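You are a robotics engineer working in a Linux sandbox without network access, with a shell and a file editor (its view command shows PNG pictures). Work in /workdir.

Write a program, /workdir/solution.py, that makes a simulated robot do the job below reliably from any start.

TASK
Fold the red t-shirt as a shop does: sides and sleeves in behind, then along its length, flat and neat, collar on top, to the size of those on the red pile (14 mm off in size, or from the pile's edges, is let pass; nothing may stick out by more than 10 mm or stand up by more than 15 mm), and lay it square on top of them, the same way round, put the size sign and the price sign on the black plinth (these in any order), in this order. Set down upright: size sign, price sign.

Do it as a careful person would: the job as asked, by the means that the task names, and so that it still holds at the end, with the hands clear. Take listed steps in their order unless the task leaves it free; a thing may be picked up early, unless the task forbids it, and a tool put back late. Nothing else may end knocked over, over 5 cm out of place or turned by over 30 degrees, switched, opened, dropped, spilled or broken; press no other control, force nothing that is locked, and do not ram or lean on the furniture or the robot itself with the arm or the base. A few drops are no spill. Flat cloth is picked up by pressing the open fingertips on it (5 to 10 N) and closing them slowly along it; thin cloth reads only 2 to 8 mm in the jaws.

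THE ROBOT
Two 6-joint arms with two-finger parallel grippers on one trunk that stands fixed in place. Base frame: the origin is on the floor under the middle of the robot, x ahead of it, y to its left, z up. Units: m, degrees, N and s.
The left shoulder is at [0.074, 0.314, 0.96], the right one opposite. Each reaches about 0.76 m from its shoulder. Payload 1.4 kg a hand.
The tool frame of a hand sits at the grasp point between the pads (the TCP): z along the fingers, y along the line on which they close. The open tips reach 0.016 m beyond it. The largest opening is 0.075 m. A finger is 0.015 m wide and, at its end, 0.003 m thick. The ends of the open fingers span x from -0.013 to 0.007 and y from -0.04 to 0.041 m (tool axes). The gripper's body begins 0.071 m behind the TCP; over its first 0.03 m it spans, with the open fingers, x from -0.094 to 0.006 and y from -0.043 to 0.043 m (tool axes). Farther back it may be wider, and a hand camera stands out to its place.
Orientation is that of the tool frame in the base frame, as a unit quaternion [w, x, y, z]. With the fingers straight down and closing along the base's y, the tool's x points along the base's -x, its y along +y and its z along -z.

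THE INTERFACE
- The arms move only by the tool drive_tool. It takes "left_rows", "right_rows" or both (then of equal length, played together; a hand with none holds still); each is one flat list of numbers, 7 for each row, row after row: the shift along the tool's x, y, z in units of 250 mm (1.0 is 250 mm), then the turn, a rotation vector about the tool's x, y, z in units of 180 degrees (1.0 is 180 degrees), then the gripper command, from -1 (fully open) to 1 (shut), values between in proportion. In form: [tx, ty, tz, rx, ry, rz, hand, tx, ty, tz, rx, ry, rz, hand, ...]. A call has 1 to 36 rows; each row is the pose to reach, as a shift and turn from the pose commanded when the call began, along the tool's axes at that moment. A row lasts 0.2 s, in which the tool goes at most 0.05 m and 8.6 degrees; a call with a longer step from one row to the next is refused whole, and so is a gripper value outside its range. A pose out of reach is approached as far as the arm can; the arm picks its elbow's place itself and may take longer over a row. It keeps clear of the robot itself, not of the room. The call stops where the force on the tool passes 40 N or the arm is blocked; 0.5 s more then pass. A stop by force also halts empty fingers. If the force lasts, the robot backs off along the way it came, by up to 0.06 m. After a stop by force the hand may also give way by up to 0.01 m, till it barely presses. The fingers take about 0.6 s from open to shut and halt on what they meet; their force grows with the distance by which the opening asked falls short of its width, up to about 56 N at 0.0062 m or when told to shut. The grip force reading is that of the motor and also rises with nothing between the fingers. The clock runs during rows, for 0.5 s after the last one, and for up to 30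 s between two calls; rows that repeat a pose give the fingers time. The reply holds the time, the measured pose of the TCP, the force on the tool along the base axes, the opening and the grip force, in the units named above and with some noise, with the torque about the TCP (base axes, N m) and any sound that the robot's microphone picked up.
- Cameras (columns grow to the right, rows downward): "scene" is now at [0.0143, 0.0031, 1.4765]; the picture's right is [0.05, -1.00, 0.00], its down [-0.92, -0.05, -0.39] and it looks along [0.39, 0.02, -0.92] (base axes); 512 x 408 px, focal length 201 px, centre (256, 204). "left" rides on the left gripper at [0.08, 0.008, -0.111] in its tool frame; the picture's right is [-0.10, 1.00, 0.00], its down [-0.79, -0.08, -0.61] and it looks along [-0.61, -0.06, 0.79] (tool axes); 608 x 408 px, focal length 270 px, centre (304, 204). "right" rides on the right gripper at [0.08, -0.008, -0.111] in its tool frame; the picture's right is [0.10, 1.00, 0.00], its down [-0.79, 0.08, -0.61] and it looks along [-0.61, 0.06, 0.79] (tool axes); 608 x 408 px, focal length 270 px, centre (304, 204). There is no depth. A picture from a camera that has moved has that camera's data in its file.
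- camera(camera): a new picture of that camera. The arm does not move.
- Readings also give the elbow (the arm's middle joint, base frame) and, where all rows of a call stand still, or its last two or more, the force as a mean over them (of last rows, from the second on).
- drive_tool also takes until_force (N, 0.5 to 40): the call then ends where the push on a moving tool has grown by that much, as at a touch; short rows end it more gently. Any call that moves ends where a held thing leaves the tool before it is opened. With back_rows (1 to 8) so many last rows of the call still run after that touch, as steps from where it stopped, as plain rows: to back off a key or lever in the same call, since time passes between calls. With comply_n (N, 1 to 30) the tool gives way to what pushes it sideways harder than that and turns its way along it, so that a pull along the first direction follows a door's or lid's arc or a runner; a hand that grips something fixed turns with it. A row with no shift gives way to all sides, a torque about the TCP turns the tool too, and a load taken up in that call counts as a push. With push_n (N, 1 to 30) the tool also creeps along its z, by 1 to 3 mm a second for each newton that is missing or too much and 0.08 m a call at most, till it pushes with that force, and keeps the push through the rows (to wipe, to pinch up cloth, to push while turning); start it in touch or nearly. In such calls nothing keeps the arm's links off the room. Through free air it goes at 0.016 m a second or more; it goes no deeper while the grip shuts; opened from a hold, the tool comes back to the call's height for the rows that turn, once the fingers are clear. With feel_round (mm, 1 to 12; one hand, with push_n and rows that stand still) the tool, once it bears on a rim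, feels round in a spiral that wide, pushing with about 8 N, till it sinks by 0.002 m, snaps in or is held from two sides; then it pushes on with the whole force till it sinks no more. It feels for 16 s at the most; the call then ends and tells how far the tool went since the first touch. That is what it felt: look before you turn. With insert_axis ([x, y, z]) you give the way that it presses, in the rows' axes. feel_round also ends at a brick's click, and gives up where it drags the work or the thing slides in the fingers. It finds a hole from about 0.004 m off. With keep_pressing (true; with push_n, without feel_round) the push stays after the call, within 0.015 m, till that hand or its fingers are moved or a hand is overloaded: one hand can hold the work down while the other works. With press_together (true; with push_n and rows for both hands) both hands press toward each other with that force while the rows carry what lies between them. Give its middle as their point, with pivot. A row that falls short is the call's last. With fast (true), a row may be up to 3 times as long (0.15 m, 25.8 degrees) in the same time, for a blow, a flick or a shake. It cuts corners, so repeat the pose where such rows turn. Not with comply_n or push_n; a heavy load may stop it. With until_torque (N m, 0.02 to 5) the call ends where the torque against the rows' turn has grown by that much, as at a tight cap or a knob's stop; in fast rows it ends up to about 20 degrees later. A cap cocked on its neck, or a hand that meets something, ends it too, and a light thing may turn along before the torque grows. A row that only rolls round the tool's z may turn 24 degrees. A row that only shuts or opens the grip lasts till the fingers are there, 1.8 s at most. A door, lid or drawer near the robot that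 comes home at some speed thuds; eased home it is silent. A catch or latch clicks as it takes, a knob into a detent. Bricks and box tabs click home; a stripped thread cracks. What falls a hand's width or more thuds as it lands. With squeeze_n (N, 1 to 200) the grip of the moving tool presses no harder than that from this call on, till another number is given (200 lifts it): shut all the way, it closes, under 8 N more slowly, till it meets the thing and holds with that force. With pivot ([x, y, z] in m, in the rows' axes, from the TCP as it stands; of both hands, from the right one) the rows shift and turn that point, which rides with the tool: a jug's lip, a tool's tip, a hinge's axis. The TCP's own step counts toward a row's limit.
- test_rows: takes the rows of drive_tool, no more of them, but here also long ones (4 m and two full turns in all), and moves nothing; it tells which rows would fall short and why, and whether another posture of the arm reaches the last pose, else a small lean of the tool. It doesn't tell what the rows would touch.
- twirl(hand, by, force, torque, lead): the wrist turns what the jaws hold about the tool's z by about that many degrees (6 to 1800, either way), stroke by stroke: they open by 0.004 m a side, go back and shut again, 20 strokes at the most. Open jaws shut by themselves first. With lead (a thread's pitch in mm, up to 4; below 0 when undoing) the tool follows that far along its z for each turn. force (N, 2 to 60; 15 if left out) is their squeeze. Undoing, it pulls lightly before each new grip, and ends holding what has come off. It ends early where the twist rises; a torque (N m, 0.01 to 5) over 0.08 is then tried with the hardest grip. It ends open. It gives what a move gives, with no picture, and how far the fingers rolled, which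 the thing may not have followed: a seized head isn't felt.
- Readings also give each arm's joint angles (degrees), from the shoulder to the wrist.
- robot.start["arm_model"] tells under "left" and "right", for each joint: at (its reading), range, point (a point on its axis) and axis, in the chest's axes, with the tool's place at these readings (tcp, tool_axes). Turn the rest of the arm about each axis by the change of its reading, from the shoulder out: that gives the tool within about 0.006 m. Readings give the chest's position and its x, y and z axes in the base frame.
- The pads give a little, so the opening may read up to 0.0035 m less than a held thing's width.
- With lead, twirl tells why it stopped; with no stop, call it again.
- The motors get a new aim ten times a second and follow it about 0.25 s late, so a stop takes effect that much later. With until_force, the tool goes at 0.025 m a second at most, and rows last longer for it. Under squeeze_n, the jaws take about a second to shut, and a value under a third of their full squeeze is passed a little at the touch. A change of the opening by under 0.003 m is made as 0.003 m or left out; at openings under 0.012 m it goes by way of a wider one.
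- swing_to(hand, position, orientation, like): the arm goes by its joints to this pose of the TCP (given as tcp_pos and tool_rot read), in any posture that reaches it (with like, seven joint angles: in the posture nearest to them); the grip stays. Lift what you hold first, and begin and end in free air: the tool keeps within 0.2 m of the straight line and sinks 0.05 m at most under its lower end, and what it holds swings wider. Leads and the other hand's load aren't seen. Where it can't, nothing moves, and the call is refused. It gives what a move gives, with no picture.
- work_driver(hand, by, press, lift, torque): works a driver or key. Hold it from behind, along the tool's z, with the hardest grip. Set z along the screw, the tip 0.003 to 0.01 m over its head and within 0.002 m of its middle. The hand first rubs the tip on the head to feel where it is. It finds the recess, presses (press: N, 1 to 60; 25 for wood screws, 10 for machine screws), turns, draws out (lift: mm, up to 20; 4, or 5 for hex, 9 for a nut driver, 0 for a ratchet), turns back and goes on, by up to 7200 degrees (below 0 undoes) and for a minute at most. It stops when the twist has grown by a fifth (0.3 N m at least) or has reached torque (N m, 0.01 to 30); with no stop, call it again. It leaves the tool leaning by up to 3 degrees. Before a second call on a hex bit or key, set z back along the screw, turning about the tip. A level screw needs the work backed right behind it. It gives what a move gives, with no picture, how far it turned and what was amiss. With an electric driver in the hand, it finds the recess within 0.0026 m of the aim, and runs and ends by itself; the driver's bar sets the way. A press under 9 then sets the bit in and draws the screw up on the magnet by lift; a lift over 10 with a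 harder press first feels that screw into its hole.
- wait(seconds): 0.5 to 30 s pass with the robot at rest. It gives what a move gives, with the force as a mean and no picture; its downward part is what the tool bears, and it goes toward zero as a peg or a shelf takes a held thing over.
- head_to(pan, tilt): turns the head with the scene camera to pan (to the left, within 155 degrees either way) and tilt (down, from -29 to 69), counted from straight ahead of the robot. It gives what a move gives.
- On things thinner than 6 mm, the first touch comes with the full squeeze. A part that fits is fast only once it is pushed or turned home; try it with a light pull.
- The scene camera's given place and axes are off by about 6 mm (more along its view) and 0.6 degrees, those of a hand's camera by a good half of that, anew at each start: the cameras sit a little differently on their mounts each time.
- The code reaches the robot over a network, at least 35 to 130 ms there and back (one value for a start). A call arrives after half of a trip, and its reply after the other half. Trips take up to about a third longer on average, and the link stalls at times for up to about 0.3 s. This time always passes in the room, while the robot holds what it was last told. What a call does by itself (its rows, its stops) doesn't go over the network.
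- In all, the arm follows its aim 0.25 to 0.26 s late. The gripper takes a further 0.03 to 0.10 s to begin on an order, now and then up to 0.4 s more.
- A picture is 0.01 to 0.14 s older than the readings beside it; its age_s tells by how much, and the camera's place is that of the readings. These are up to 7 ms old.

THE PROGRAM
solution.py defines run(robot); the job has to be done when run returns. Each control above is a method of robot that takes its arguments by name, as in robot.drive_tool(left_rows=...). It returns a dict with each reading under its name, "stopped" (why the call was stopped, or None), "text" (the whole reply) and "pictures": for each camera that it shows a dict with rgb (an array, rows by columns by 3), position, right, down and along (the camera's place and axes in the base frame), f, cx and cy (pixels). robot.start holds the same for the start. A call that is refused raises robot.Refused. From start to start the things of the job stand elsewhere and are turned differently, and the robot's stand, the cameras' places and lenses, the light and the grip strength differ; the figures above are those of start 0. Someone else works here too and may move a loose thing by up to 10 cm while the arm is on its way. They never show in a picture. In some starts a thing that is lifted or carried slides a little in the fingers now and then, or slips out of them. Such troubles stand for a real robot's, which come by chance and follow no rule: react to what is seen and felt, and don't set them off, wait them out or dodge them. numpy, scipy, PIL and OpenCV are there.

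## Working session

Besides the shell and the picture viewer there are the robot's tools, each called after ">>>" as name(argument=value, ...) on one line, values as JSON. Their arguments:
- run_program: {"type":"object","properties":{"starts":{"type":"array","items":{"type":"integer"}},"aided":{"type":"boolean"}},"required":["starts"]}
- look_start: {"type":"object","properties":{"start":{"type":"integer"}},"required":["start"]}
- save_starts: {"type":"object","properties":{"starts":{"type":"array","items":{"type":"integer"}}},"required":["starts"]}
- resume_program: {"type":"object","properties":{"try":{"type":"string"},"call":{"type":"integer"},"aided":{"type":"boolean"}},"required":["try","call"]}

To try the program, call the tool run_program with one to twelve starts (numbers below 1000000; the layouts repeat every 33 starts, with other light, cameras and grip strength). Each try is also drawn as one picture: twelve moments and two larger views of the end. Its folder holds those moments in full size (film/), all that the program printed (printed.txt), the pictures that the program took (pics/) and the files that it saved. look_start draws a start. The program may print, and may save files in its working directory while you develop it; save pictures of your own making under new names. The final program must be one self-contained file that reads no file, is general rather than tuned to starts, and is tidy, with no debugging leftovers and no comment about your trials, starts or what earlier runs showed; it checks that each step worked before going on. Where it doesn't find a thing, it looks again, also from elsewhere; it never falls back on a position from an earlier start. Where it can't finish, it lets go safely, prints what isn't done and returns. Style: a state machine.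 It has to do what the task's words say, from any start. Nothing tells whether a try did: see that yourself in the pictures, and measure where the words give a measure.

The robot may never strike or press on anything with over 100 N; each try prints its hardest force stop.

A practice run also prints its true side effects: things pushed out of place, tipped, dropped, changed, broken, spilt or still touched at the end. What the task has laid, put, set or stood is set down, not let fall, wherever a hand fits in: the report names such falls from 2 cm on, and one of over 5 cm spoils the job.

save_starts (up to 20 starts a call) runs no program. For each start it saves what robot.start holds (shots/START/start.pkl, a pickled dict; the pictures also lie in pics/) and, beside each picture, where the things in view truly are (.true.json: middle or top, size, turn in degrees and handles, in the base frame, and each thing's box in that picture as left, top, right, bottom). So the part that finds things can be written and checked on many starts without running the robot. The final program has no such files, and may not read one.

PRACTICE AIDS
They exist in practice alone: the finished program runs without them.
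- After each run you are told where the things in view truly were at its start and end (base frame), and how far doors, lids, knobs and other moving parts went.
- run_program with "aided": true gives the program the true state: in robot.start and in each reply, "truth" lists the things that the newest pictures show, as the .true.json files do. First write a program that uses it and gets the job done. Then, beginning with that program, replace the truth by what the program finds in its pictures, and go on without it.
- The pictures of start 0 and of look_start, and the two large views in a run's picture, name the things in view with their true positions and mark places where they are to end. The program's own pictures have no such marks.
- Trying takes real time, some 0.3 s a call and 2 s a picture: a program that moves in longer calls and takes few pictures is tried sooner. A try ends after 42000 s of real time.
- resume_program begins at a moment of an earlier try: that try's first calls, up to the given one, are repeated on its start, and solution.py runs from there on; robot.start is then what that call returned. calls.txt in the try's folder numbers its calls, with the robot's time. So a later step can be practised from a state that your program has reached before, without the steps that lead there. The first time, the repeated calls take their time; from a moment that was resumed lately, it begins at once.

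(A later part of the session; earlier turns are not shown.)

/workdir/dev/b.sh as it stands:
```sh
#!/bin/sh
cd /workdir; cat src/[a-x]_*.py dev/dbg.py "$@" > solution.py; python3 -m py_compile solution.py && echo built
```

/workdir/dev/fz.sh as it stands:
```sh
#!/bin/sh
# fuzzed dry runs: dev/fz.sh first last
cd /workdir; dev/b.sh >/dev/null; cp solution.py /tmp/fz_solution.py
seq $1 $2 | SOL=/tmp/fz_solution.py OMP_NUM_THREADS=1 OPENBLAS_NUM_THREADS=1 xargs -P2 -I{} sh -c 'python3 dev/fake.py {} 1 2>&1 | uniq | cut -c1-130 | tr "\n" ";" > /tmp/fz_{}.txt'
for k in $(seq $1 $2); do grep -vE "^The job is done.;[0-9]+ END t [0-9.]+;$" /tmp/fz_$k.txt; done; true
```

View /workdir/dev/m.png

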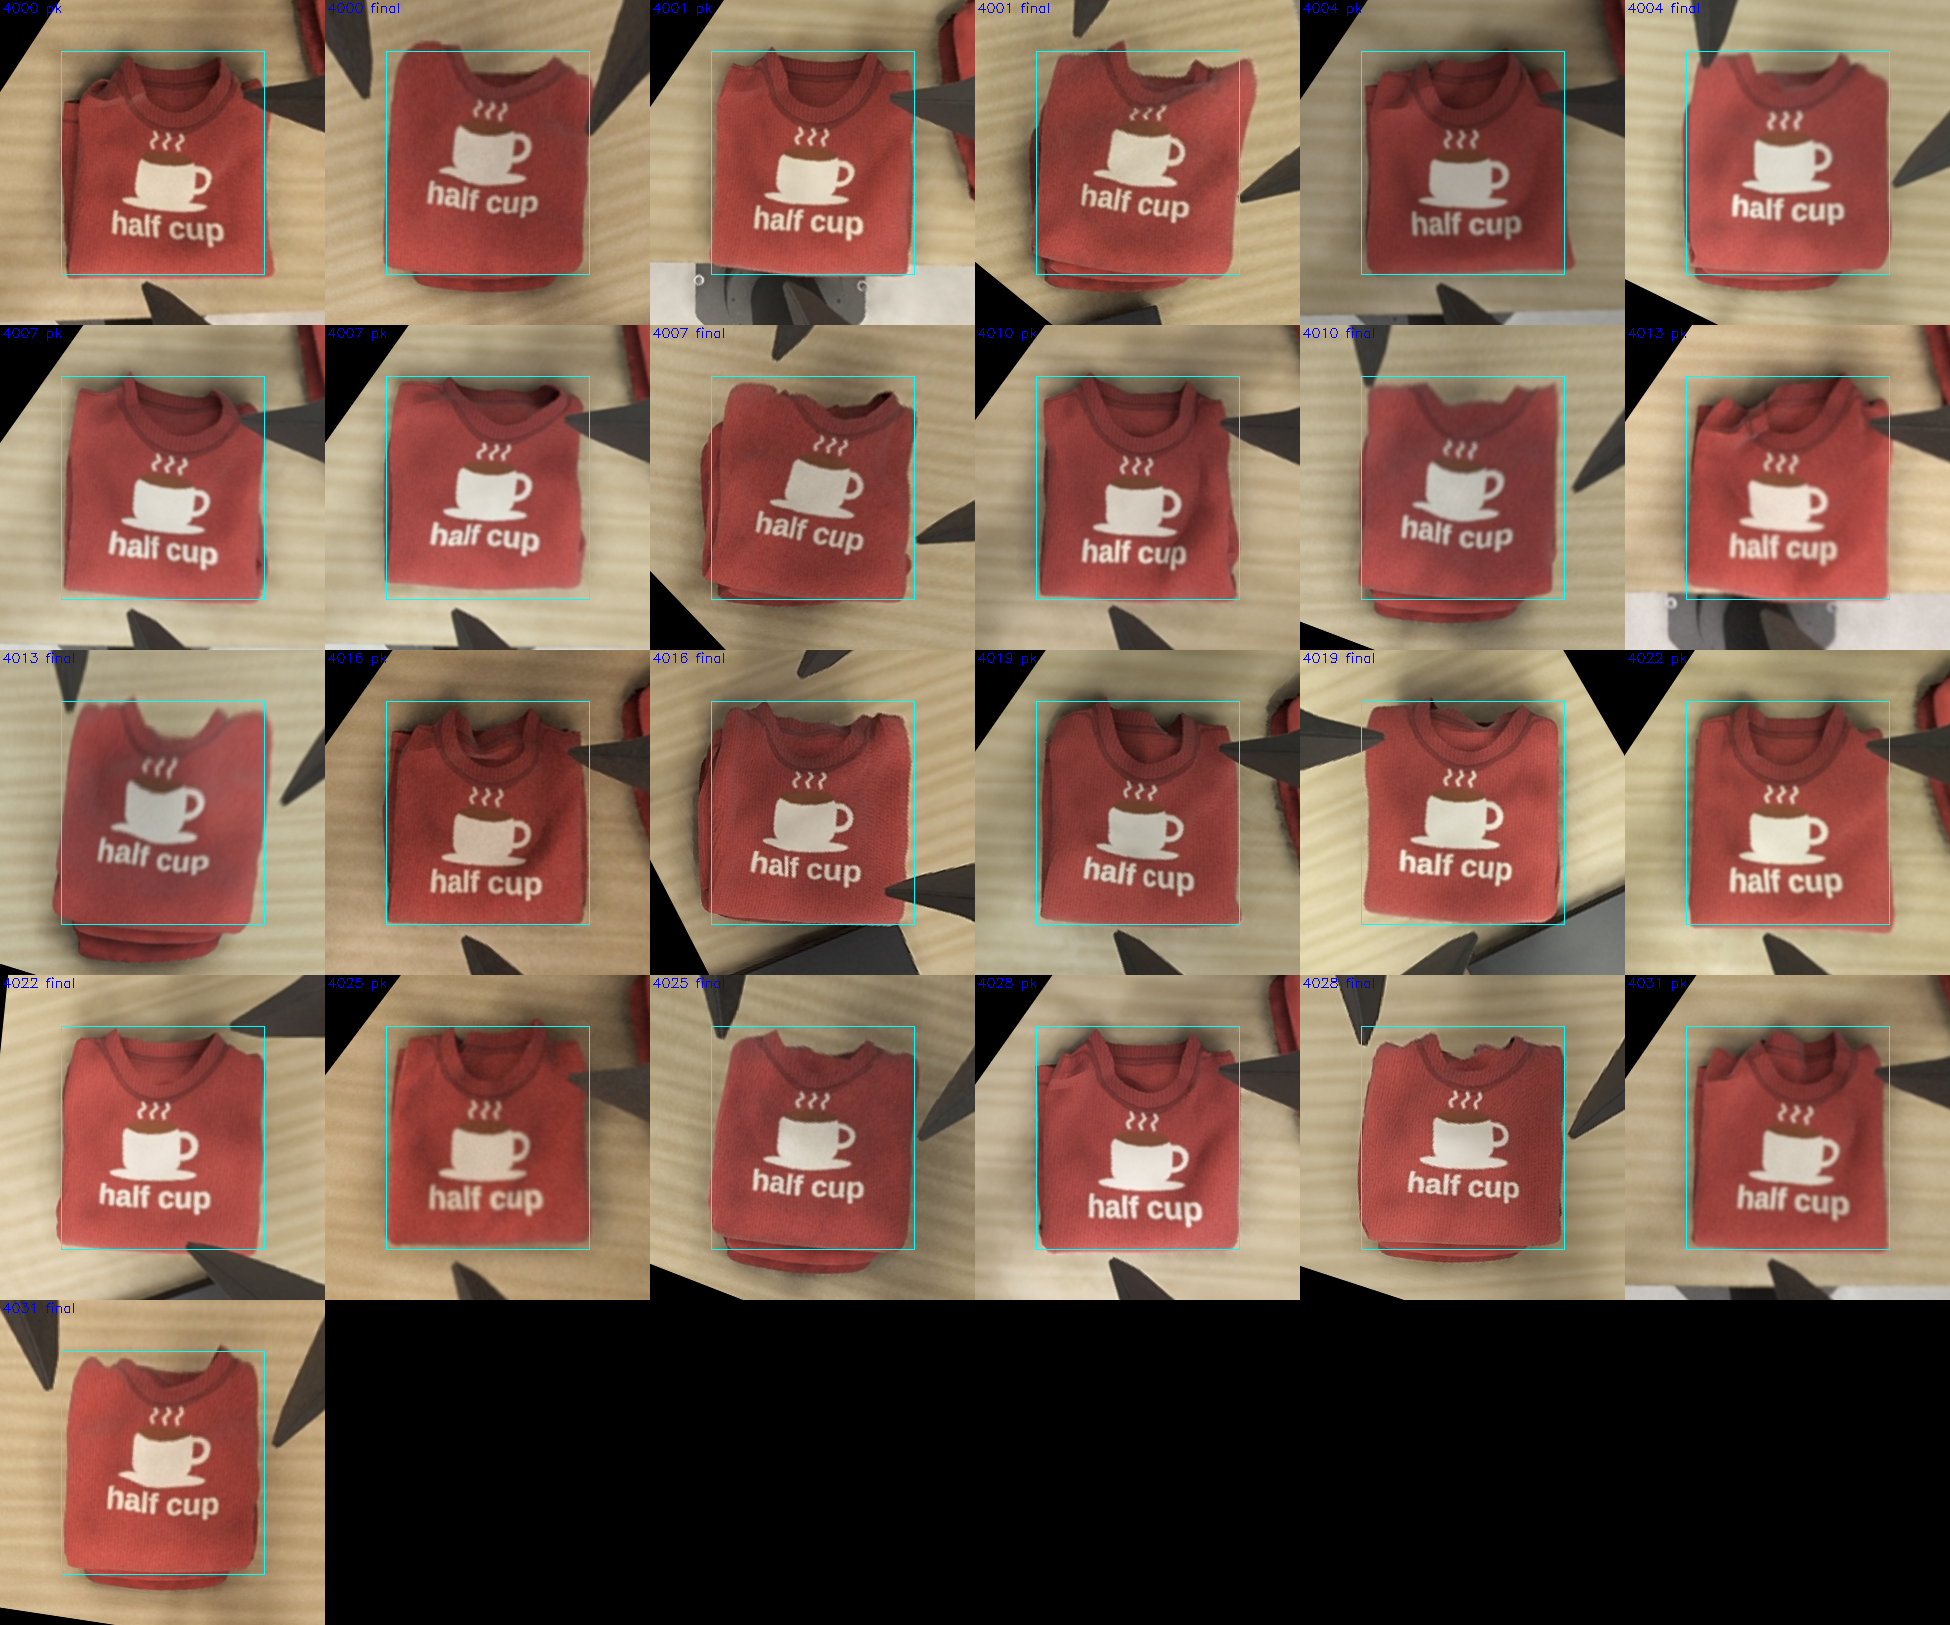

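```bash
cd /workdir && wc -l src/*.py && cat src/g_job.py
```

```text
  228 src/a_geom.py
  194 src/b_view.py
  126 src/b_view2.py
  132 src/c_cal.py
  173 src/d_arms.py
  286 src/e_cloth.py
  103 src/e_pile.py
  115 src/f_signs.py
  330 src/g_job.py
 1687 total

# ---------------------------------------------------------------- the job

HEAD_POSES = ((-5, 58), (-25, 52), (20, 64))
FOLDING, LAYING, RETURNING = "folding the t-shirt", "laying it on the pile", "sliding the pile back"
SIZING, SQUARING = "getting it to the pile's size", "getting it square with the pile"
SIGNS = "standing the signs on the plinth"
LET_PASS = 0.014
ATTEMPTS, VISITS = 4, 16  # how often a state may fail in a row, and how often it may be entered
PILE_MEETS, PACKAGE_MEETS = -0.12, 0.07  # the y at which both hands reach the pile and the folded t-shirt
PILE_REACH = 0.6  # the largest x at which they reach the pile there


class Job:
    """A state machine. Each state looks, acts, checks the outcome and gives the next state."""

    def __init__(self, robot):
        self.arms = Arms(robot)
        self.troubles = (Failed, robot.Refused, ValueError, spatial.QhullError)  # the last two: too little to fit to
        self.table = self.edge = self.plinth = self.pile = self.home = self.shirt = self.spot = None
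        self.sides, self.visits = list(HANDS), []
        self.to_do = [FOLDING, LAYING, SIGNS]

    def run(self):
        state, failures = self.survey, 0
        while state:
            self.visits.append(state)
            if failures >= ATTEMPTS or self.visits.count(state) > VISITS:
                state = self.return_pile if state in (self.fetch_pile, self.stack, self.flatten) else None
                failures = 0
                continue
            try:
                state, failures = state(), 0
            except self.troubles as trouble:
                print(f"{state.__name__}: {trouble}")
                failures += 1
                if not self.let_go():
                    break
        print("Not done: " + ", ".join(self.to_do) if self.to_do else "The job is done.")

    # ------------------------------------------------------------ looking

    def find(self, finder):
        """What the finder makes of a view from the head; it looks again from elsewhere if need be."""
        for attempt, pose in enumerate(HEAD_POSES):
            if attempt:
                self.arms.turn_head(*pose)
            try:
                return finder(self.arms.look("scene"))
            except Failed as trouble:
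                last = trouble
            finally:
                if attempt:
                    self.arms.turn_head(*HEAD_POSES[0])
        raise last

    def find_shirt(self, outline, keep=off_cuffs, turned=0):
        """Finds the shirt anew by the outline that it should have by now. Gives the view, with the pile left out."""
        def finder(view):
            view = view.without(self.pile, PILE * 1.05, PILE_TOP)
            yaws = self.shirt.yaw + np.arange(-30, turned + 31, 3)
            score, frame = match_outline(view, view.red_mask(), outline, CLOTH, yaws)
            if score < 0.6:
                raise Failed("the t-shirt does not have the shape that it should")
            return view, fit_outline(view.lift(view.cloth_edges(), 0.003), frame, outline, keep)[0]

        view, self.shirt = self.find(finder)
        return view

    def find_unmoved_part(self):
        """Finds the shirt by the parts that the fold of the present side leaves where they are."""
        sign = SIGN[self.sides[0]]
        outline, sure = (SHIRT, off_cuffs) if len(self.sides) == 2 else (HALF_FOLDED, off_lower_sides)
        return self.find_shirt(outline, lambda local: sure(local) & (sign * local[:, 1] < 0.045))

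    def find_package(self):
        def finder(view):
            view = view.without(self.pile, PILE * 1.05, PILE_TOP)
            return view, find_block(view, PACKAGE, PACKAGE_TOP, self.shirt)

        view, self.shirt = self.find(finder)
        return view

    def find_pile(self, outline, top):
        """Finds the bare pile, leaving out the shirt, which has this outline and height by now."""
        def finder(view):
            return find_block(view.without(self.shirt, outline, top), PILE, PILE_TOP, self.pile)

        self.pile = self.find(finder)

    def locate_sign(self, view, name):
        return find_sign(view, self.table, self.plinth, name)

    def find_signs(self):
        return {name: self.find(lambda view: self.locate_sign(view, name)) for name in SIGN_NAMES}

    # ------------------------------------------------------------ helpers

    def park(self, hands=HANDS):
        for hand in hands:
            self.arms.park(hand)

    def choose_spot(self):
        """The place for the folding: near the robot, and far enough from the pile for the hands to work."""
        self.spot = Frame((max(self.edge + 0.012, 0.265), max(self.pile.world(PILE)[:, 1].max() + 0.205, 0)), 0)

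    def meeting(self):
        return Frame((max(self.edge + 0.095, 0.4), PACKAGE_MEETS), 0)

    def slide_pile(self, goal, stances):
        push, stroke = plan_push(self.pile, goal, stances, [Block(self.plinth, PLINTH, PLINTH_TOP)])
        push_pile(self.arms, *stroke)
        self.pile = push.end

    def let_go(self):
        """Lowers what is held, opens the hands and takes them away."""
        arms = self.arms
        try:
            for hand in HANDS[::-1]:
                if arms.opening[hand] < HOLDS_CLOTH < arms.width(hand):
                    arms.shift({hand: UP * min(SIGN_GRIP - arms.height(hand), 0)}, until_force=25)
                arms.grip([hand], max(arms.opening[hand], min(arms.width(hand) + 0.03, FULL_OPEN)), 3,
                          squeeze_n=FULL_SQUEEZE)
                arms.rise([hand], 0.12)
            self.park(sorted(HANDS, key=lambda hand: -arms.tip(hand)[0][0]))
        except self.troubles as trouble:
            print(f"The hands could not be taken away: {trouble}")
            return False
        return True

    def bring_sign(self, hand, name, signs, goals):
        """Takes a sign to one of the goals, with a close look from over it before the grip."""
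        blocks = [Block(self.plinth, PLINTH, PLINTH_TOP), Block(self.pile, CORNERS * (LENGTH, WIDTH) / 2, 0.08)]
        blocks += [signs[other] for other in SIGN_NAMES if other != name]
        sign = signs[name]
        for _ in range(4):
            grip, goal, route = plan_sign(hand, sign, goals, self.table, blocks)
            self.arms.travel(hand, *grip.hover(sign.frame, sign.base), grip.opening)
            view = self.arms.look(hand)
            before, sign = sign.frame, self.locate_sign(view, name)
            turned = wrap(sign.frame.yaw - before.yaw, 180)
            sign = sign_block(Frame(sign.frame.origin, before.yaw + turned), sign.base)
            route = grip.possible(sign.frame, sign.base, blocks) and sign_route(grip, sign, goal, self.table, blocks)
            if route and sign.frame.distance(before) < 0.015 and abs(turned) < 20:
                take_sign(self.arms, view, self.table, sign, grip)
                move_sign(self.arms, sign, grip, goal, route)
                if goal.base and not stands_upright(self.arms.look(hand), self.table, self.plinth, name):
                    self.to_do.append(f"standing the {name} upright")
                return self.park([hand])
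        raise Failed(f"the {name} is not where the hand can take it")

    def free_places(self, xs, ys, yaws, signs, name):
        """Places on the table that are well clear of the other sign."""
        frames = [Frame((x, y), yaw) for x, y, yaw in itertools.product(xs, ys, yaws)]
        return [sign_block(frame) for frame in frames if inside(frame.origin, self.table) > 0.055
                and all(frame.distance(sign.frame) > 0.11 for other, sign in signs.items() if other != name)]

    # ------------------------------------------------------------ states

    def survey(self):
        """Calibrates hands and cameras on the open shirt, and finds the things."""
        arms = self.arms
        arms.calibration = Calibration()
        self.park()
        arms.turn_head(*HEAD_POSES[0])
        shirt = self.find(find_open_shirt)
        shots = [arms.shot("scene")]
        for hand in HANDS:
            for posture in survey_poses(hand, shirt, 8):
                arms.swing(hand, posture.joints, FULL_OPEN)
                shots.append(arms.shot(hand))
            arms.park(hand)
        if self.find(find_open_shirt).distance(shirt) > 0.004:
            raise Failed("the t-shirt has been moved")
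        self.shirt, shares = arms.calibration.fit(shots, shirt)
        if np.median(shares) < 0.7:
            raise Failed("the views of the t-shirt don't agree")
        self.table = self.find(find_table)
        xs = np.arange(0.1, 0.6, 0.002)
        self.edge = xs[np.argmax(inside(np.column_stack([xs, 0 * xs]), self.table) > 0)]
        self.plinth = self.find(lambda view: find_plinth(view, self.table))
        self.find_pile(SHIRT, CLOTH)
        self.choose_spot()
        return self.clear_room

    def clear_room(self):
        """Stands the signs aside where they are in the way of the folding."""
        room = hull(np.vstack([self.shirt.world(SHIRT), self.spot.world(CORNERS * (0.2, 0.225) + (0.17, 0)),
                               self.meeting().world([(0.02, 0.225), (0.12, 0.225)])]))
        signs = self.find_signs()
        in_the_way = [name for name in SIGN_NAMES if gap(signs[name].outline, room) < 0.025]
        if not in_the_way:
            return self.centre_shirt
        name = max(in_the_way, key=lambda name: signs[name].frame.origin[1])
        goals = self.free_places(np.arange(0.3, 0.6, 0.03), np.arange(0.3, 0.6, 0.03), (0, 90, 180, 270), signs, name)
        goals = sorted((goal for goal in goals if gap(goal.outline, room) > 0.06),
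                       key=lambda goal: goal.frame.distance(signs[name].frame) + 0.5 * abs(goal.frame.origin[0] - 0.42))
        self.bring_sign("left", name, signs, goals)
        return self.clear_room

    def centre_shirt(self):
        """Draws the open shirt to where both arms reach all of it."""
        self.find_shirt(SHIRT)
        ahead, aside = self.spot.local(self.shirt.at(0.2, 0)) - (0.2, 0)
        if ahead > 0.025 or abs(aside) > 0.025 or abs(self.shirt.yaw) > 6:
            u = 0.04 if ahead > 0.45 * abs(aside) else 0.17  # drawn sideways by its hem, it would wrinkle
            holds = {hand: (u, 0.1 * SIGN[hand], 0, 0) for hand in HANDS}
            press_and_drag(self.arms, holds, self.shirt.way_to(self.spot))
            self.park()
            self.shirt = self.spot
            self.find_shirt(SHIRT)
        return self.fold_hem_corner

    def fold_hem_corner(self):
        hand = self.sides[0]
        self.find_shirt(SHIRT if len(self.sides) == 2 else HALF_FOLDED)
        fold_corner(self.arms, hand, self.shirt)
        self.park([hand])
        view = self.find_unmoved_part()
        check_side(view, self.shirt, SIGN[hand], 0.04)
        return self.fold_side

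    def fold_side(self):
        hand = self.sides[0]
        view = self.find_unmoved_part()
        fold_sleeve(self.arms, hand, self.shirt, find_sleeve(view, self.shirt, SIGN[hand]))
        self.park([hand])
        view = self.find_shirt(HALF_FOLDED if len(self.sides) == 2 else STRIP, off_lower_sides)
        check_side(view, self.shirt, SIGN[hand], STRIP_LENGTH)
        self.sides.pop(0)
        return self.fold_hem_corner if self.sides else self.turn_round

    def turn_round(self):
        """Turns the collar to the robot, so that it points away after the last fold, as on the pile."""
        self.find_shirt(STRIP, off_lower_sides, turned=90)
        if self.shirt.yaw > 160:
            return self.fold_length
        middle = self.spot.moved(STRIP_LENGTH / 2 - 0.01 * (self.spot.origin[0] > self.edge + 0.03), 0, 176)
        quarter_turn(self.arms, self.shirt, middle.moved(-STRIP_LENGTH / 2, 0))
        self.park(HANDS[::-1])
        return self.turn_round

    def fold_length(self):
        view = self.find_shirt(STRIP, off_lower_sides)
        self.shirt = fold_across(self.arms, view, self.shirt)
        self.park()
        self.to_do[self.to_do.index(FOLDING)] = SIZING
        return self.line_up

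    def line_up(self):
        """Slides the package to the left, which makes room for the pile between the arms."""
        view = self.find_package()
        size = np.ptp(self.shirt.local(block_edges(view, self.shirt, PACKAGE, PACKAGE_TOP)), axis=0)
        if SIZING in self.to_do and np.abs(size - np.ptp(PACKAGE, axis=0)).max() < LET_PASS:
            self.to_do.remove(SIZING)
        goal = self.meeting()
        ahead, aside = goal.local(self.shirt.origin)
        if ahead < 0.03 and -0.012 < aside < 0.025 and abs(self.shirt.yaw) < 12:
            self.find_pile(PACKAGE * 1.05, PACKAGE_TOP)
            self.home = self.pile
            self.to_do.append(RETURNING)
            return self.fetch_pile
        shift_package(self.arms, "left", self.shirt, goal)
        self.park(["left"])
        self.shirt = goal
        return self.line_up

    def fetch_pile(self):
        """Slides the pile, a push at a time, to where both hands reach it."""
        x, y, _ = self.home.origin
        goal = Frame((np.clip(x - 0.2 * (PILE_MEETS - y), min(x, 0.47), PILE_REACH - 0.035), PILE_MEETS), 4)
        self.find_pile(PACKAGE * 1.05, PACKAGE_TOP)
        x, y, _ = self.pile.origin
        if x < PILE_REACH and y > PILE_MEETS - 0.02 and abs(self.pile.yaw - goal.yaw) < 12:
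            return self.stack
        self.slide_pile(goal, BARE_STANCES)
        return self.fetch_pile

    def stack(self):
        self.find_package()
        opening = LAY_OPENING if self.visits.count(self.stack) == 1 else FULL_OPEN  # wider jaws reach more of the hem
        lay_on_pile(self.arms, lift_package(self.arms, self.shirt, opening), self.pile.moved(*LAY_ALLOWANCE))
        self.to_do[self.to_do.index(LAYING)] = SQUARING
        return self.flatten

    def flatten(self):
        pat_down(self.arms, self.pile)
        self.park()
        view = self.arms.look("scene")
        beyond = np.abs(self.pile.local(block_edges(view, self.pile, PILE, STACK_TOP))) - (LENGTH / 2, WIDTH / 2)
        if (beyond > LET_PASS).sum() < 0.02 * len(beyond) and print_place(view, self.pile, STACK_TOP) < 0:
            self.to_do.remove(SQUARING)
        return self.return_pile

    def return_pile(self):
        """Slides the pile, a push at a time, back to where it stood, but not tight against the plinth."""
        tight = max(0.025 - gap(self.home.world(PILE), self.plinth.world(PLINTH)), 0)
        goal = Frame(self.home.origin + tight * unit(self.home.origin - self.plinth.origin), 0.75 * self.home.yaw)
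        if LAYING in self.to_do:
            self.find_pile(PACKAGE * 1.1, PACKAGE_TOP)
        else:
            self.pile = self.find(lambda view: find_block(view, PILE, STACK_TOP, self.pile))
        leeway = np.interp(self.visits.count(self.return_pile), (3, 7), (1, 1.3))
        if self.pile.distance(self.home) < 0.029 * leeway and abs(self.pile.yaw - self.home.yaw) < 17 * leeway:
            self.to_do.remove(RETURNING)
            return None if LAYING in self.to_do else self.place_signs
        self.slide_pile(goal, LOADED_STANCES)
        return self.return_pile

    def place_signs(self):
        """The left hand brings each sign to the middle of the table, the right one from there to the plinth."""
        signs = self.find_signs()
        waiting = [name for name in SIGN_NAMES if inside(self.plinth.local(signs[name].outline), PLINTH).min() < 0.003]
        if not waiting:
            self.to_do.remove(SIGNS)
            return None
        name = min(waiting, key=lambda name: signs[name].frame.origin[1])
        if signs[name].frame.origin[1] > 0.06:
            xs = np.clip(self.plinth.origin[0], 0.335, 0.39) + vec(0, 0.04, 0.08)
            self.bring_sign("left", name, signs, self.free_places(xs, (0, 0.04), (0, 180, 90, 270), signs, name))
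        else:
            taken = [self.plinth.local(signs[other].frame.origin)[1] for other in SIGN_NAMES if other not in waiting]
            v = 0.043 if taken and taken[0] < 0 else -0.043
            goals = [sign_block(self.plinth.moved(u, v, yaw), PLINTH_TOP) for u in (0, -0.011) for yaw in (-90, 90)]
            self.bring_sign("right", name, signs, goals)
        return self.place_signs


def run(robot):
    Job(robot).run()
```

```bash
cd /workdir && dev/fz.sh 0 32 | cut -c1-300 | head -5; python3 dev/final.py; cp solution.py old/final_c.py; rm -rf old/src096; cp -r src old/src096; wc solution.py
```

```text
1690 lines
 1689 10420 84939 solution.py
```

```bash
cd /workdir && sed -n 1,560p solution.py
```

```text
"""Folds the red t-shirt, lays it on the red pile and stands the two signs on the black plinth.

The hands and cameras are first calibrated on the open shirt. It takes both hands to lay the folded shirt down flat, so
the pile is slid to where both reach it, and back afterwards. The state machine is the class Job at the end.
"""

import copy
import itertools

import cv2
import numpy as np
from scipy import ndimage, optimize, spatial
from scipy.spatial.transform import Rotation

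# ---------------------------------------------------------------- geometry

HANDS = ("left", "right")
SIGN = {"left": 1, "right": -1}
UP = np.array([0.0, 0.0, 1.0])
TABLE = 0.74  # height of the table top in the calibrated frame
TIP = np.array([0.003, 0.0, 0.016])  # middle of the fingertips, tool frame
FULL_OPEN = 0.075
HAND_CAMERA = np.array([0.08, 0.0, -0.111])
HAND_BULK = np.array([*itertools.product((-0.094, -0.044, 0.006), (-0.055, 0, 0.055), (-0.071, -0.1)),
                      *itertools.product((0.055, 0.08, 0.105), (-0.025, 0, 0.025), (-0.086, -0.111, -0.136))])
FINGER_SECTIONS = ((0.016, 0, 0.006), (-0.01, -0.02, 0.012), (-0.04, -0.042, 0.022))  # z, least x and thickness
UPPER_ARM, FOREARM, WRIST, HAND, FINGER_OFFSET = 0.264, 0.2522, 0.074, 0.1663, 0.044
ELBOW_OFFSET = 13.76
JOINT_RANGES = (147, 117, 174, 88, 87, 118)
SAFE_RANGES = (140, 112, 168, 81, 75, 113)  # these leave room for what the calibration adds


class Failed(Exception):
    """A step did not work."""


def vec(*values):
    return np.array(values, float)


def unit(v):
    return v / np.linalg.norm(v)


def wrap(angle, period=360):
    return (angle + period / 2) % period - period / 2


def bearing(v):
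    return np.degrees(np.arctan2(v[1], v[0]))


def turn(axis, degrees):
    return Rotation.from_euler(axis, degrees, degrees=True).as_matrix()


def exp_turn(rotvec):
    return Rotation.from_rotvec(rotvec).as_matrix()


def log_turn(matrix):
    return Rotation.from_matrix(matrix).as_rotvec()


def attitude(yaw, tilt=0.0, side=0.0):
    """Fingers down and closing across the heading `yaw`, leaning ahead by `tilt` and to the left by `side`."""
    return turn("z", yaw) @ turn("y", -tilt) @ turn("x", side) @ np.diag([-1.0, 1.0, -1.0])


class Frame:
    """A place and a heading on the table: u runs along the heading, v to its left."""

    def __init__(self, origin, yaw):
        self.origin = vec(origin[0], origin[1], TABLE)
        self.yaw = yaw
        self.axes = turn("z", yaw)

    def at(self, u, v, z=0.0):
        return self.origin + self.axes @ vec(u, v, z)

    def local(self, points):
        return (np.asarray(points)[..., :2] - self.origin[:2]) @ self.axes[:2, :2]

    def world(self, points):
        return np.asarray(points) @ self.axes[:2, :2].T + self.origin[:2]

    def moved(self, u, v, yaw=0.0):
        return Frame(self.at(u, v), self.yaw + yaw)

    def towards(self, other, share):
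        return Frame(self.origin + (other.origin - self.origin) * share, self.yaw + (other.yaw - self.yaw) * share)

    def distance(self, other):
        return np.linalg.norm(other.origin - self.origin)

    def way_to(self, other):
        """The frames from this one to the other, in small steps."""
        count = int(max(self.distance(other) / 0.02, abs(other.yaw - self.yaw) / 6)) + 2
        return [self.towards(other, share) for share in np.linspace(0, 1, count)]


def arm_base(hand):
    return vec(0.06, 0.3 * SIGN[hand], 0.9602)


class Posture:
    """The arm's elbow-up posture for a pose of the TCP."""

    def __init__(self, hand, pos, rot):
        self.pos, self.rot, self.base = pos, rot, arm_base(hand)
        fingers = rot[:, 2]
        self.cuff = pos - HAND * fingers - FINGER_OFFSET * rot[:, 0]
        swing = bearing(self.cuff - self.base)
        out, self.across, _ = turn("z", swing).T
        pitch = np.arctan2(fingers[2], fingers @ out)
        link = out * np.cos(pitch) + UP * np.sin(pitch)
        self.wrist = self.cuff - WRIST * link
        self.shoulder = self.base + 0.02 * out
        ahead, above = (self.wrist - self.shoulder) @ out, self.wrist[2] - self.shoulder[2]
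        span = np.hypot(ahead, above)
        bend = np.arccos(np.clip((span**2 - UPPER_ARM**2 - FOREARM**2) / (2 * UPPER_ARM * FOREARM), -1, 1))
        rise = np.arctan2(above, ahead) + np.arctan2(FOREARM * np.sin(bend), UPPER_ARM + FOREARM * np.cos(bend))
        self.elbow = self.shoulder + UPPER_ARM * (out * np.cos(rise) + UP * np.sin(rise))
        self.pivot = np.cross(self.across, link)
        roll = np.arctan2(rot[:, 0] @ np.cross(fingers, self.pivot), rot[:, 0] @ self.pivot)
        sway = np.arcsin(np.clip(fingers @ self.across, -1, 1))
        lean, fold = 90 - np.degrees(rise), np.degrees(bend) + ELBOW_OFFSET
        self.joints = vec(swing, lean, fold, 90 - lean - fold - np.degrees(pitch), np.degrees(sway), np.degrees(roll))
        self.slack = UPPER_ARM + FOREARM - span

    def reachable(self, slack, ranges=SAFE_RANGES):
        return self.slack >= slack and bool(np.all(np.abs(self.joints) <= ranges))

    def error_model(self):
        """How the true pose (shift, turn) follows from joint offsets, sag under gravity and a shift of the base."""
        axes = np.array([UP, self.across, self.across, self.across, -self.pivot, self.rot[:, 2]])
        points = np.array([self.base, self.shoulder, self.elbow, self.wrist, self.cuff, self.cuff])
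        jacobian = np.vstack([np.cross(axes, self.pos - points).T, axes.T])
        centres = [(self.shoulder + self.elbow) / 2, (self.elbow + self.wrist) / 2, (self.wrist + self.cuff) / 2,
                   self.cuff + 0.06 * self.rot[:, 2]]
        masses = (1.3, 1.0, 0.45, 1.1)
        load = [sum(m * axes[j] @ np.cross(c - points[j], -9.8 * UP) for c, m in zip(centres[j - 1:], masses[j - 1:]))
                for j in range(1, 5)]
        return np.hstack([jacobian, jacobian[:, 1:5] * load / (10, 5, 1, 0.3), np.eye(6)[:, :3]])


def forward(hand, joints):
    """The pose of the TCP for the joint angles of a Posture."""
    swing, lean, fold, pitch, sway, roll = joints
    rot = turn("z", swing)
    pos = arm_base(hand) + 0.02 * rot[:, 0]
    for angle, length in ((lean, UPPER_ARM), (fold - ELBOW_OFFSET, FOREARM), (pitch + ELBOW_OFFSET, WRIST)):
        rot = rot @ turn("y", angle)
        pos = pos + length * rot[:, 2]
    rot = rot @ turn("x", -sway) @ turn("z", roll)
    return pos + rot @ vec(FINGER_OFFSET, 0, HAND), rot


def reachable(hand, tip, rot, slack):
    return Posture(hand, tip - rot @ TIP, rot).reachable(slack)


def lean_to_reach(hand, tip, rot, axis=None, most=50, slack=0.014):
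    """`rot` leaned as little as needed to reach `tip`: about `axis`, or else straight away from the shoulder."""
    away = np.cross(unit((tip - arm_base(hand)) * (1, 1, 0)), UP)
    axis = away if axis is None else axis * np.sign(axis @ away)
    for angle in np.radians(np.arange(0, most + 0.1, 0.5)):
        leaned = exp_turn(axis * angle) @ rot
        if reachable(hand, tip, leaned, slack):
            return leaned
    raise Failed(f"the {hand} hand can't reach {np.round(tip, 2)}")


def least_tilt(hand, tip, yaw, slack=0.016):
    for tilt in range(48):
        if reachable(hand, tip, attitude(yaw, tilt), slack):
            return tilt
    raise Failed(f"the {hand} hand can't reach {np.round(tip, 2)}")


def mirrored(half, other_half=None):
    """A closed outline from its left half, which is given in millimetres."""
    return np.vstack([half, np.multiply(half if other_half is None else other_half, (1, -1))[::-1]]) / 1000


def hull(points):
    return points[spatial.ConvexHull(points).vertices[::-1]]


def inside(points, polygon):
    """How deep the points lie within a convex polygon whose corners run clockwise."""
    sides = np.roll(polygon, -1, 0) - polygon
    normals = sides[:, ::-1] * (1, -1) / np.linalg.norm(sides, axis=1, keepdims=True)
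    return (points[..., :2] @ normals.T - (polygon * normals).sum(1)).min(-1)


def gap(one, other):
    """The room between two convex polygons, below zero where they overlap."""
    return -inside(np.zeros(2), hull((one[:, None] - other).reshape(-1, 2)))


class Block:
    """A thing that stands on the table, or `base` over it."""

    def __init__(self, frame, polygon, top, base=0.0):
        self.frame, self.top, self.base = frame, top, base
        self.outline = hull(frame.world(polygon))


def keeps_clear(tip, rot, opening, blocks):
    """Whether the hand's body and camera are clear of the table, and they and the fingers clear of the blocks."""
    fingers = [(x, y * (opening / 2 + thickness), z)
               for z, back, thickness in FINGER_SECTIONS for x in (back, 0.008) for y in (-1, 1)]
    points = tip + (np.vstack([HAND_BULK, fingers]) - TIP) @ rot.T
    hits = ((inside(points, block.outline) > -0.006) & (points[:, 2] < TABLE + block.top + 0.006) for block in blocks)
    return points[:len(HAND_BULK), 2].min() > TABLE + 0.008 and not any(hit.any() for hit in hits)


def polygon_offsets(points, polygon):
    """Each point's signed offset from the nearest side of a polygon, that side's normal, and the distance."""
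    sides = np.roll(polygon, -1, 0) - polygon
    rel = points[:, None] - polygon
    rel = rel - np.clip((rel * sides).sum(-1) / (sides**2).sum(-1), 0, 1)[..., None] * sides
    nearest = np.linalg.norm(rel, axis=-1).argmin(1)
    rel = rel[np.arange(len(points)), nearest]
    normals = (sides[:, ::-1] * (-1, 1) / np.linalg.norm(sides, axis=1, keepdims=True))[nearest]
    return (rel * normals).sum(1), normals, np.linalg.norm(rel, axis=1)


# ---------------------------------------------------------------- pictures

class View:
    """A picture and the pose of its camera."""

    def __init__(self, picture):
        self.rgb = np.ascontiguousarray(picture["rgb"])
        self.origin = np.array(picture["position"], float)
        axes = np.column_stack([picture["right"], picture["down"], picture["along"]])
        self.axes = Rotation.from_matrix(axes).as_matrix()
        self.focal = picture["f"]
        self.centre = vec(picture["cx"], picture["cy"]) - 0.5

    def corrected(self, mount, error=np.zeros(6), about=np.zeros(3)):
        """The view with its carrier moved by `error` about a point, and the camera moved by `mount` on it."""
        view = copy.copy(self)
        twist = exp_turn(error[3:])
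        axes = twist @ self.axes
        view.origin = about + error[:3] + twist @ (self.origin - about) + axes @ mount[:3]
        view.axes = axes @ exp_turn(mount[3:])
        return view

    def without(self, frame, polygon, top):
        """The view with a thing on the table blacked out."""
        view = copy.copy(self)
        view.rgb = self.rgb.copy()
        for height in np.linspace(0, top, 5):
            outline = np.round(self.project(np.array([frame.at(*p, height) for p in polygon]))).astype(np.int32)
            cv2.fillPoly(view.rgb, [outline], 0)
            cv2.polylines(view.rgb, [outline], True, 0, 3)
        return view

    def project(self, points):
        local = (points - self.origin) @ self.axes
        return self.centre + self.focal * local[..., :2] / np.maximum(local[..., 2:], 1e-6)

    def rays(self, pixels):
        plane = (np.asarray(pixels, float) - self.centre) / self.focal
        return np.concatenate([plane, np.ones_like(plane[..., :1])], -1) @ self.axes.T

    def lift(self, pixels, height):
        """The points at `height` over the table that the pixels show."""
        rays = self.rays(pixels)
        return self.origin + rays * (TABLE + height - self.origin[2]) / np.minimum(rays[..., 2:], -1e-3)

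    def pixels(self):
        return np.moveaxis(np.indices(self.rgb.shape[:2])[::-1], 0, -1)

    def ground(self, height):
        return self.lift(self.pixels(), height)

    def sample(self, image, points):
        pixels = self.project(points).astype(np.float32)
        return cv2.remap(image, pixels[..., 0], pixels[..., 1], cv2.INTER_LINEAR)

    def redness(self):
        rgb = self.rgb.astype(np.float32)
        return (rgb[..., 0] - rgb[..., 1]) / (rgb[..., 0] + rgb[..., 1] + 10)

    def red_mask(self):
        """Red cloth; the yellow sign is told from it by its lack of blue."""
        rgb = cv2.GaussianBlur(self.rgb, (0, 0), 0.7).astype(np.float32)
        red, green, blue = np.moveaxis(rgb, -1, 0)
        return ((red - green) / (red + green + 10) > 0.25) & (green - blue < red - green)

    def cloth_mask(self):
        """Red cloth with its print, which may reach to the collar."""
        red = self.red_mask()
        return ndimage.binary_fill_holes(red | ndimage.binary_closing(red, np.ones((1, 11))))

    def cloth_edges(self):
        """The border between red cloth and the bare table, to a fraction of a pixel."""
        redness, mask = self.redness(), self.red_mask()
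        contours = cv2.findContours(mask.astype(np.uint8), cv2.RETR_EXTERNAL, cv2.CHAIN_APPROX_NONE)[0]
        pixels = np.vstack([np.zeros((0, 2), int)] + [c[:, 0] for c in contours if len(c) > 60])
        smooth = cv2.GaussianBlur(redness, (0, 0), 1.2)
        inward = np.column_stack([cv2.Sobel(smooth, cv2.CV_32F, *d)[pixels[:, 1], pixels[:, 0]]
                                  for d in ((1, 0), (0, 1))])
        inward /= np.linalg.norm(inward, axis=1, keepdims=True) + 1e-9
        line = (pixels[:, None] + np.arange(-5, 5.1, 0.25)[:, None] * inward[:, None]).T[::-1]
        profile = ndimage.map_coordinates(redness, line, order=1, cval=np.nan)
        bright = ndimage.map_coordinates(self.rgb[..., 0].astype(np.float32), line, order=1)
        low, high = profile[:6].mean(0), profile[-6:].mean(0)
        shift = 5.125 - 0.25 * np.clip((profile - low) / (high - low + 1e-6), 0, 1).sum(0)
        good = (high - low > 0.2) & (np.abs(shift) < 2.5) & (bright[:6].mean(0) > 0.8 * bright[-6:].mean(0))
        return (pixels + shift[:, None] * inward)[good]


def table_grid(step, height, xs=(0.1, 0.9), ys=(-0.8, 0.8)):
    x, y = np.meshgrid(np.arange(*xs, step), np.arange(*ys, step), indexing="ij")
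    return np.stack([x, y, np.full_like(x, TABLE + height)], -1)


# Outlines of the t-shirt. They begin at the hem, whose middle is the origin; u runs to the collar.
COLLAR = [(344.4, 54.5), (354.5, 45.7), (345.8, 29.5), (342, 16), (341, 1)]
OPEN_SIDE = [(0, 134.6), (205.6, 133.8), (191, 170), (265, 214), (275, 200), (296.3, 162), (318.3, 114.5)] + COLLAR
FOLDED_SIDE = [(0, 70), (100, 74), (270, 75), (334, 74)] + COLLAR
SHIRT, HALF_FOLDED, STRIP = mirrored(OPEN_SIDE), mirrored(FOLDED_SIDE, OPEN_SIDE), mirrored(FOLDED_SIDE)
HEM_CORNER, _, CUFF_LOW, CUFF_TOP, _, _, SHOULDER = SHIRT[:7]
CLOTH, FOLD_EDGE = 0.002, 0.005  # how high the outermost line of a flat edge and of a fold lies


def off_cuffs(local):
    return (np.abs(local[:, 1]) < 0.165) | (local[:, 0] > 0.264)


def off_lower_sides(local):
    return (local[:, 0] > 0.15) | (np.abs(local[:, 1]) < 0.04)


def fit_outline(points, frame, polygon, keep=None, scales=(0.01, 0.005, 0.002, 0.002)):
    """Moves `frame` till its polygon lies on the points; also gives how many of them lie on it."""
    for scale in np.repeat(scales, 3):
        local = frame.local(points)
        offset, normal, distance = polygon_offsets(local, polygon)
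        weight = (distance < 5 * scale) / (1 + (offset / scale) ** 2) * (keep(local) if keep else 1)
        rows = np.column_stack([normal, normal[:, 1] * local[:, 0] - normal[:, 0] * local[:, 1]])
        step = np.linalg.solve(rows.T @ (rows * weight[:, None]) + np.diag([0.1, 0.1, 0.001]),
                               rows.T @ (weight * offset))
        frame = frame.moved(step[0], step[1], np.degrees(step[2]))
    return frame, int((distance < 0.004).sum())


def match_outline(view, mask, polygon, height, yaws):
    """Where on the table the polygon covers the mask best, and how well."""
    step = 0.005
    middle = (polygon.min(0) + polygon.max(0)) / 2
    half = int(np.linalg.norm(polygon - middle, axis=1).max() / step) + 6
    grid = table_grid(step, height, xs=(0.0, 1.0))
    seen = view.sample(mask.astype(np.float32), grid)
    best = (0.0, None)
    for yaw in yaws:
        shape = np.zeros((2 * half + 1,) * 2, np.uint8)
        corners = Frame((0, 0), yaw).world(polygon - middle) / step + half
        cv2.fillPoly(shape, [np.round(corners[:, ::-1]).astype(np.int32)], 1)
        kernel = 2.0 * shape - cv2.dilate(shape, np.ones((7, 7)))
        score = cv2.filter2D(seen, -1, kernel.astype(np.float32) / shape.sum(), borderType=cv2.BORDER_CONSTANT)
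        if score.max() > best[0]:
            best = (score.max(), Frame(grid[np.unravel_index(score.argmax(), score.shape)], yaw).moved(*-middle))
    return best


def find_open_shirt(view):
    """The frame of the open shirt: origin in the middle of the hem, heading to the collar."""
    score, frame = match_outline(view, view.red_mask(), SHIRT, CLOTH, range(-45, 46, 3))
    if score < 0.75:
        raise Failed("no open red t-shirt in view")
    return fit_outline(view.lift(view.cloth_edges(), CLOTH), frame, SHIRT, off_cuffs)[0]


# Outlines, around their middles, of the pile and of the t-shirt when it is folded into a package.
WIDTH, LENGTH = 0.163, 0.178
PILE = mirrored([(-90, 55), (-81, 68), (-35, 76), (35, 77), (57, 74), (68, 57), (78, 41), (70, 22)])
PACKAGE = mirrored([(-89, 75), (-40, 80), (20, 78), (73, 70), (81, 44)])
PILE_TOP, PACKAGE_TOP, STACK_TOP = 0.04, 0.024, 0.06


def red_blobs(view):
    """Masks of the red things on the table that are about as large as a folded shirt."""
    labels, count = ndimage.label(view.cloth_mask())
    seen = view.sample(labels.astype(np.float32), table_grid(0.005, 0.02))
    return [labels == k for k in range(1, count + 1) if 0.5 < (seen == k).sum() * 0.005**2 / (WIDTH * LENGTH) < 1.7]


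def block_edges(view, frame, polygon, top):
    """The border of a rounded block; on the sides that face the camera it is the foot, on the others the top."""
    pixels = view.cloth_edges()
    local = frame.local(view.lift(pixels, top / 2))
    _, normals, distance = polygon_offsets(local, polygon)
    facing = ((frame.local(view.origin) - local) * normals).sum(1) > 0
    return view.lift(pixels, np.where(facing, 0.008, top - 0.008)[:, None])[distance < 0.03]


def print_place(view, frame, top):
    """How far ahead of a folded shirt's middle its print lies: below zero if the collar is ahead."""
    local = frame.local(view.ground(top)[view.cloth_mask() & ~view.red_mask()])
    ahead = local[np.abs(local).max(1, initial=0) < LENGTH / 2, 0]
    return ahead.mean() if len(ahead) > 20 else np.inf


def find_block(view, polygon, top, near=None):
    """The frame of a folded shirt or a pile with its collar ahead, the one nearest to `near`."""
    found, yaws = [], (near.yaw if near else 0) + np.arange(-42, 43, 3)
    for blob in red_blobs(view):
        score, frame = match_outline(view, blob, polygon * 1.05, top / 2, yaws)
        if score > 0.6 and print_place(view, frame, top) < (0.04 if near else 0):
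            found.append((score, frame))
    if not found:
        raise Failed("no folded red t-shirt in view")
    frame = max(found, key=lambda match: match[0] if near is None else -match[1].distance(near))[1]
    for _ in range(4):
        frame = fit_outline(block_edges(view, frame, polygon, top), frame, polygon, scales=(0.008, 0.004))[0]
    return frame


SIGN_SIZE = vec(0.052, 0.026, 0.042)
SIGN_NAMES = ("size sign", "price sign")  # the white one and the yellow one
CORNERS = np.array([(-1, 1), (1, 1), (1, -1), (-1, -1)])
SIGN_FOOT = CORNERS * SIGN_SIZE[:2] / 2
PLINTH, PLINTH_TOP = CORNERS * (0.035, 0.092), 0.015
MID_TABLE = CORNERS * (0.22, 0.5) + (0.55, 0)


def tints(view, table):
    """How blue, how warm and how light each pixel is, next to the wood of the table."""
    red, green, blue = np.moveaxis(cv2.GaussianBlur(view.rgb.astype(np.float32), (0, 0), 0.6) + 4, -1, 0)
    wood = (inside(view.ground(0), table) > 0) & ~view.red_mask()
    if wood.sum() < 2000:
        raise Failed("the table is not in view")
    wood &= green > 0.6 * np.percentile(green[wood], 90)
    return [tint / np.median(tint[wood]) for tint in (blue / green, red / green, green)]


def find_table(view):
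    """The outline of the table top, a little inside its edges."""
    blue, warm, light = tints(view, MID_TABLE)
    leeway = 1 + 6 * np.clip(light - 1.1, 0, 0.25)  # gloss makes the wood both lighter and paler
    wood = (np.abs(blue - 1) < 0.07 * leeway) & (np.abs(warm - 1) < 0.05 * leeway) & (light > 0.5)
    labels, count = ndimage.label(ndimage.binary_opening(wood, np.ones((5, 5))))
    if not count:
        raise Failed("the table is not in view")
    top = ndimage.binary_erosion(labels == np.bincount(labels[labels > 0]).argmax())
    return hull(cv2.boxPoints(cv2.minAreaRect(view.ground(0)[top, :2].astype(np.float32))).astype(float))


def find_plinth(view, table):
    dark = (tints(view, table)[2] < 0.45) & ~view.red_mask() & (inside(view.ground(0), table) > 0)
    score, frame = match_outline(view, dark, PLINTH, PLINTH_TOP / 2, range(-30, 31, 3))
    if score < 0.6:
        raise Failed("the black plinth is not in view")
    return frame


def sign_block(frame, base=0.0):
    return Block(frame, SIGN_FOOT, base + SIGN_SIZE[2], base)


def sign_colour(view, table, white):
    """How white, or else how yellow, each pixel over the table is, from 0 to 1."""
    blue, _, light = tints(view, table)
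    free = inside(view.ground(0), table) > 0
    if not white:
        return np.clip((0.9 - blue) / 0.3, 0, 1) * np.clip((light - 0.3) / 0.2, 0, 1) * free
    free &= ~ndimage.binary_dilation(ndimage.binary_fill_holes(view.red_mask()))
    gloss, window = 0, (min(int(0.15 * view.focal / (view.origin[2] - TABLE)), 81),) * 2
    for _ in range(4):
        wood = (free & (np.abs(blue - 1 - gloss) < 0.07) & (light > 0.5)).astype(np.float32)
        gloss = cv2.blur((blue - 1) * wood, window) / (cv2.blur(wood, window) + 0.02)
    whiteness = (blue - 1.02 - gloss) / (0.14 - 0.4 * gloss)
    return np.clip(whiteness, 0, 1) * np.clip((light - 0.45) / 0.2, 0, 1) * free


def draw_sign(view, frame, base, size, pixels):
    """The share of each pixel that the top of a box of this size would cover, and the share of its sides."""
    faces = [view.project(np.array([frame.at(*corner, base + z) for corner in CORNERS * size[:2] / 2]))
             for z in (0, size[2])]
    blur = 2 * (pixels[0, 1, 0] - pixels[0, 0, 0])
    whole, top = (np.clip(0.5 + inside(pixels, hull(p)) / blur, 0, 1) for p in (np.vstack(faces), faces[1]))
    return top, whole - top


def fit_sign(view, table, plinth, name, size, level=0.6):
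    """The misfit and the place of the box of this size, on the table or the plinth, that looks most like the sign."""
    white = name == SIGN_NAMES[0]
    colour = sign_colour(view, table, white)
    labels, _ = ndimage.label(ndimage.binary_opening(colour > level, np.ones((3, 3))))
    places = view.ground(0.6 * size[2])

    def drawn(pose, base, pixels, seen):
        """The sign as it would look; the sides of the white one take on more or less of the tint of the wood."""
        top, sides = draw_sign(view, Frame(pose[:2], pose[2] * 1000), base, size, pixels)
        return top + sides * (np.clip((sides * (seen - top)).sum() / ((sides**2).sum() + 1), 0, 1) if white else 1)

    best = (0.25, None)
    for label, box in enumerate(ndimage.find_objects(labels), 1):
        own = labels[box] == label
        blob = places[box][own, :2]
        if not 0.025 < np.ptp(blob, axis=0).max() < 0.15:
            continue
        base = PLINTH_TOP * (inside(plinth.local(blob.mean(0)), PLINTH) > 0)
        margin = sum(own.shape) // 5 + 2
        step = margin // 8 + 1
        window = tuple(slice(max(s.start - margin, 0), s.stop + margin, step) for s in box)
        pixels, seen = view.pixels()[window], cv2.blur(colour, (2 * step - 1,) * 2)[window]
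        seen = np.minimum(seen / np.percentile(colour[box][own], 80), 1)
        for yaw in (0, 0.06, 0.12):
            fit = optimize.least_squares(lambda pose: (drawn(pose, base, pixels, seen) - seen).ravel(),
                                         np.r_[blob.mean(0), yaw], x_scale=0.01, max_nfev=40)
            shape = drawn(fit.x, base, pixels, seen)
            misfit = 2 * fit.cost / (shape**2).sum().clip(1)
            if misfit < best[0] and shape[1:-1, 1:-1].sum() > 0.97 * shape.sum():
                best = (misfit, sign_block(Frame(fit.x[:2], wrap(fit.x[2] * 1000, 180)), base))
    return best


def find_sign(view, table, plinth, name):
    """A sign; its frame is in its middle and heads along it. In glare it takes other levels to tell it from wood."""
    fits = []
    for level in (0.6, 0.95, 0.35):
        fits.append(fit_sign(view, table, plinth, name, SIGN_SIZE, level))
        if fits[-1][0] < 0.13:
            break
    sign = min(fits, key=lambda fit: fit[0])[1]
    if sign is None:
        raise Failed(f"the {name} is not in view, or not upright")
    return sign


def sign_contrast(view, table, sign):
    """How much the tint differs from that of the wood all over the place where the sign's top should be."""
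    places = np.array([[sign.frame.at(*corner, sign.top) for corner in SIGN_FOOT / 2]])
    return np.abs(view.sample(tints(view, table)[0], places) - 1).min()


def stands_upright(view, table, plinth, name):
    """Whether a close view shows the sign on its foot rather than on its end or its face."""
    upright, *tipped = (fit_sign(view, table, plinth, name, SIGN_SIZE[order])[0]
                        for order in ([0, 1, 2], [2, 1, 0], [0, 2, 1]))
    return upright < 1.6 * min(tipped) + 0.01


# ---------------------------------------------------------------- calibration

ARM_MEAN = np.r_[0, -0.02, 0.005, 0, 0, 0, 0.014, 0.004, 0.008, 0.003, 0, 0, 0]
ARM_SPREAD = np.r_[0.012, 0.012, 0.012, 0.04, 0.04, 0.06, 0.006, 0.005, 0.005, 0.003, 0.003, 0.003, 0.006]
MOUNT_SPREAD = np.r_[0.004, 0.004, 0.006, 0.006, 0.006, 0.006]
FINGER_ENDS = np.array([(0.006, -0.039, 0.0155), (0.006, 0.039, 0.0155)])


def mount_model(view, about):
    """How a camera's shift and turn on its mount move the view, as a shift of `about` and a turn."""
```

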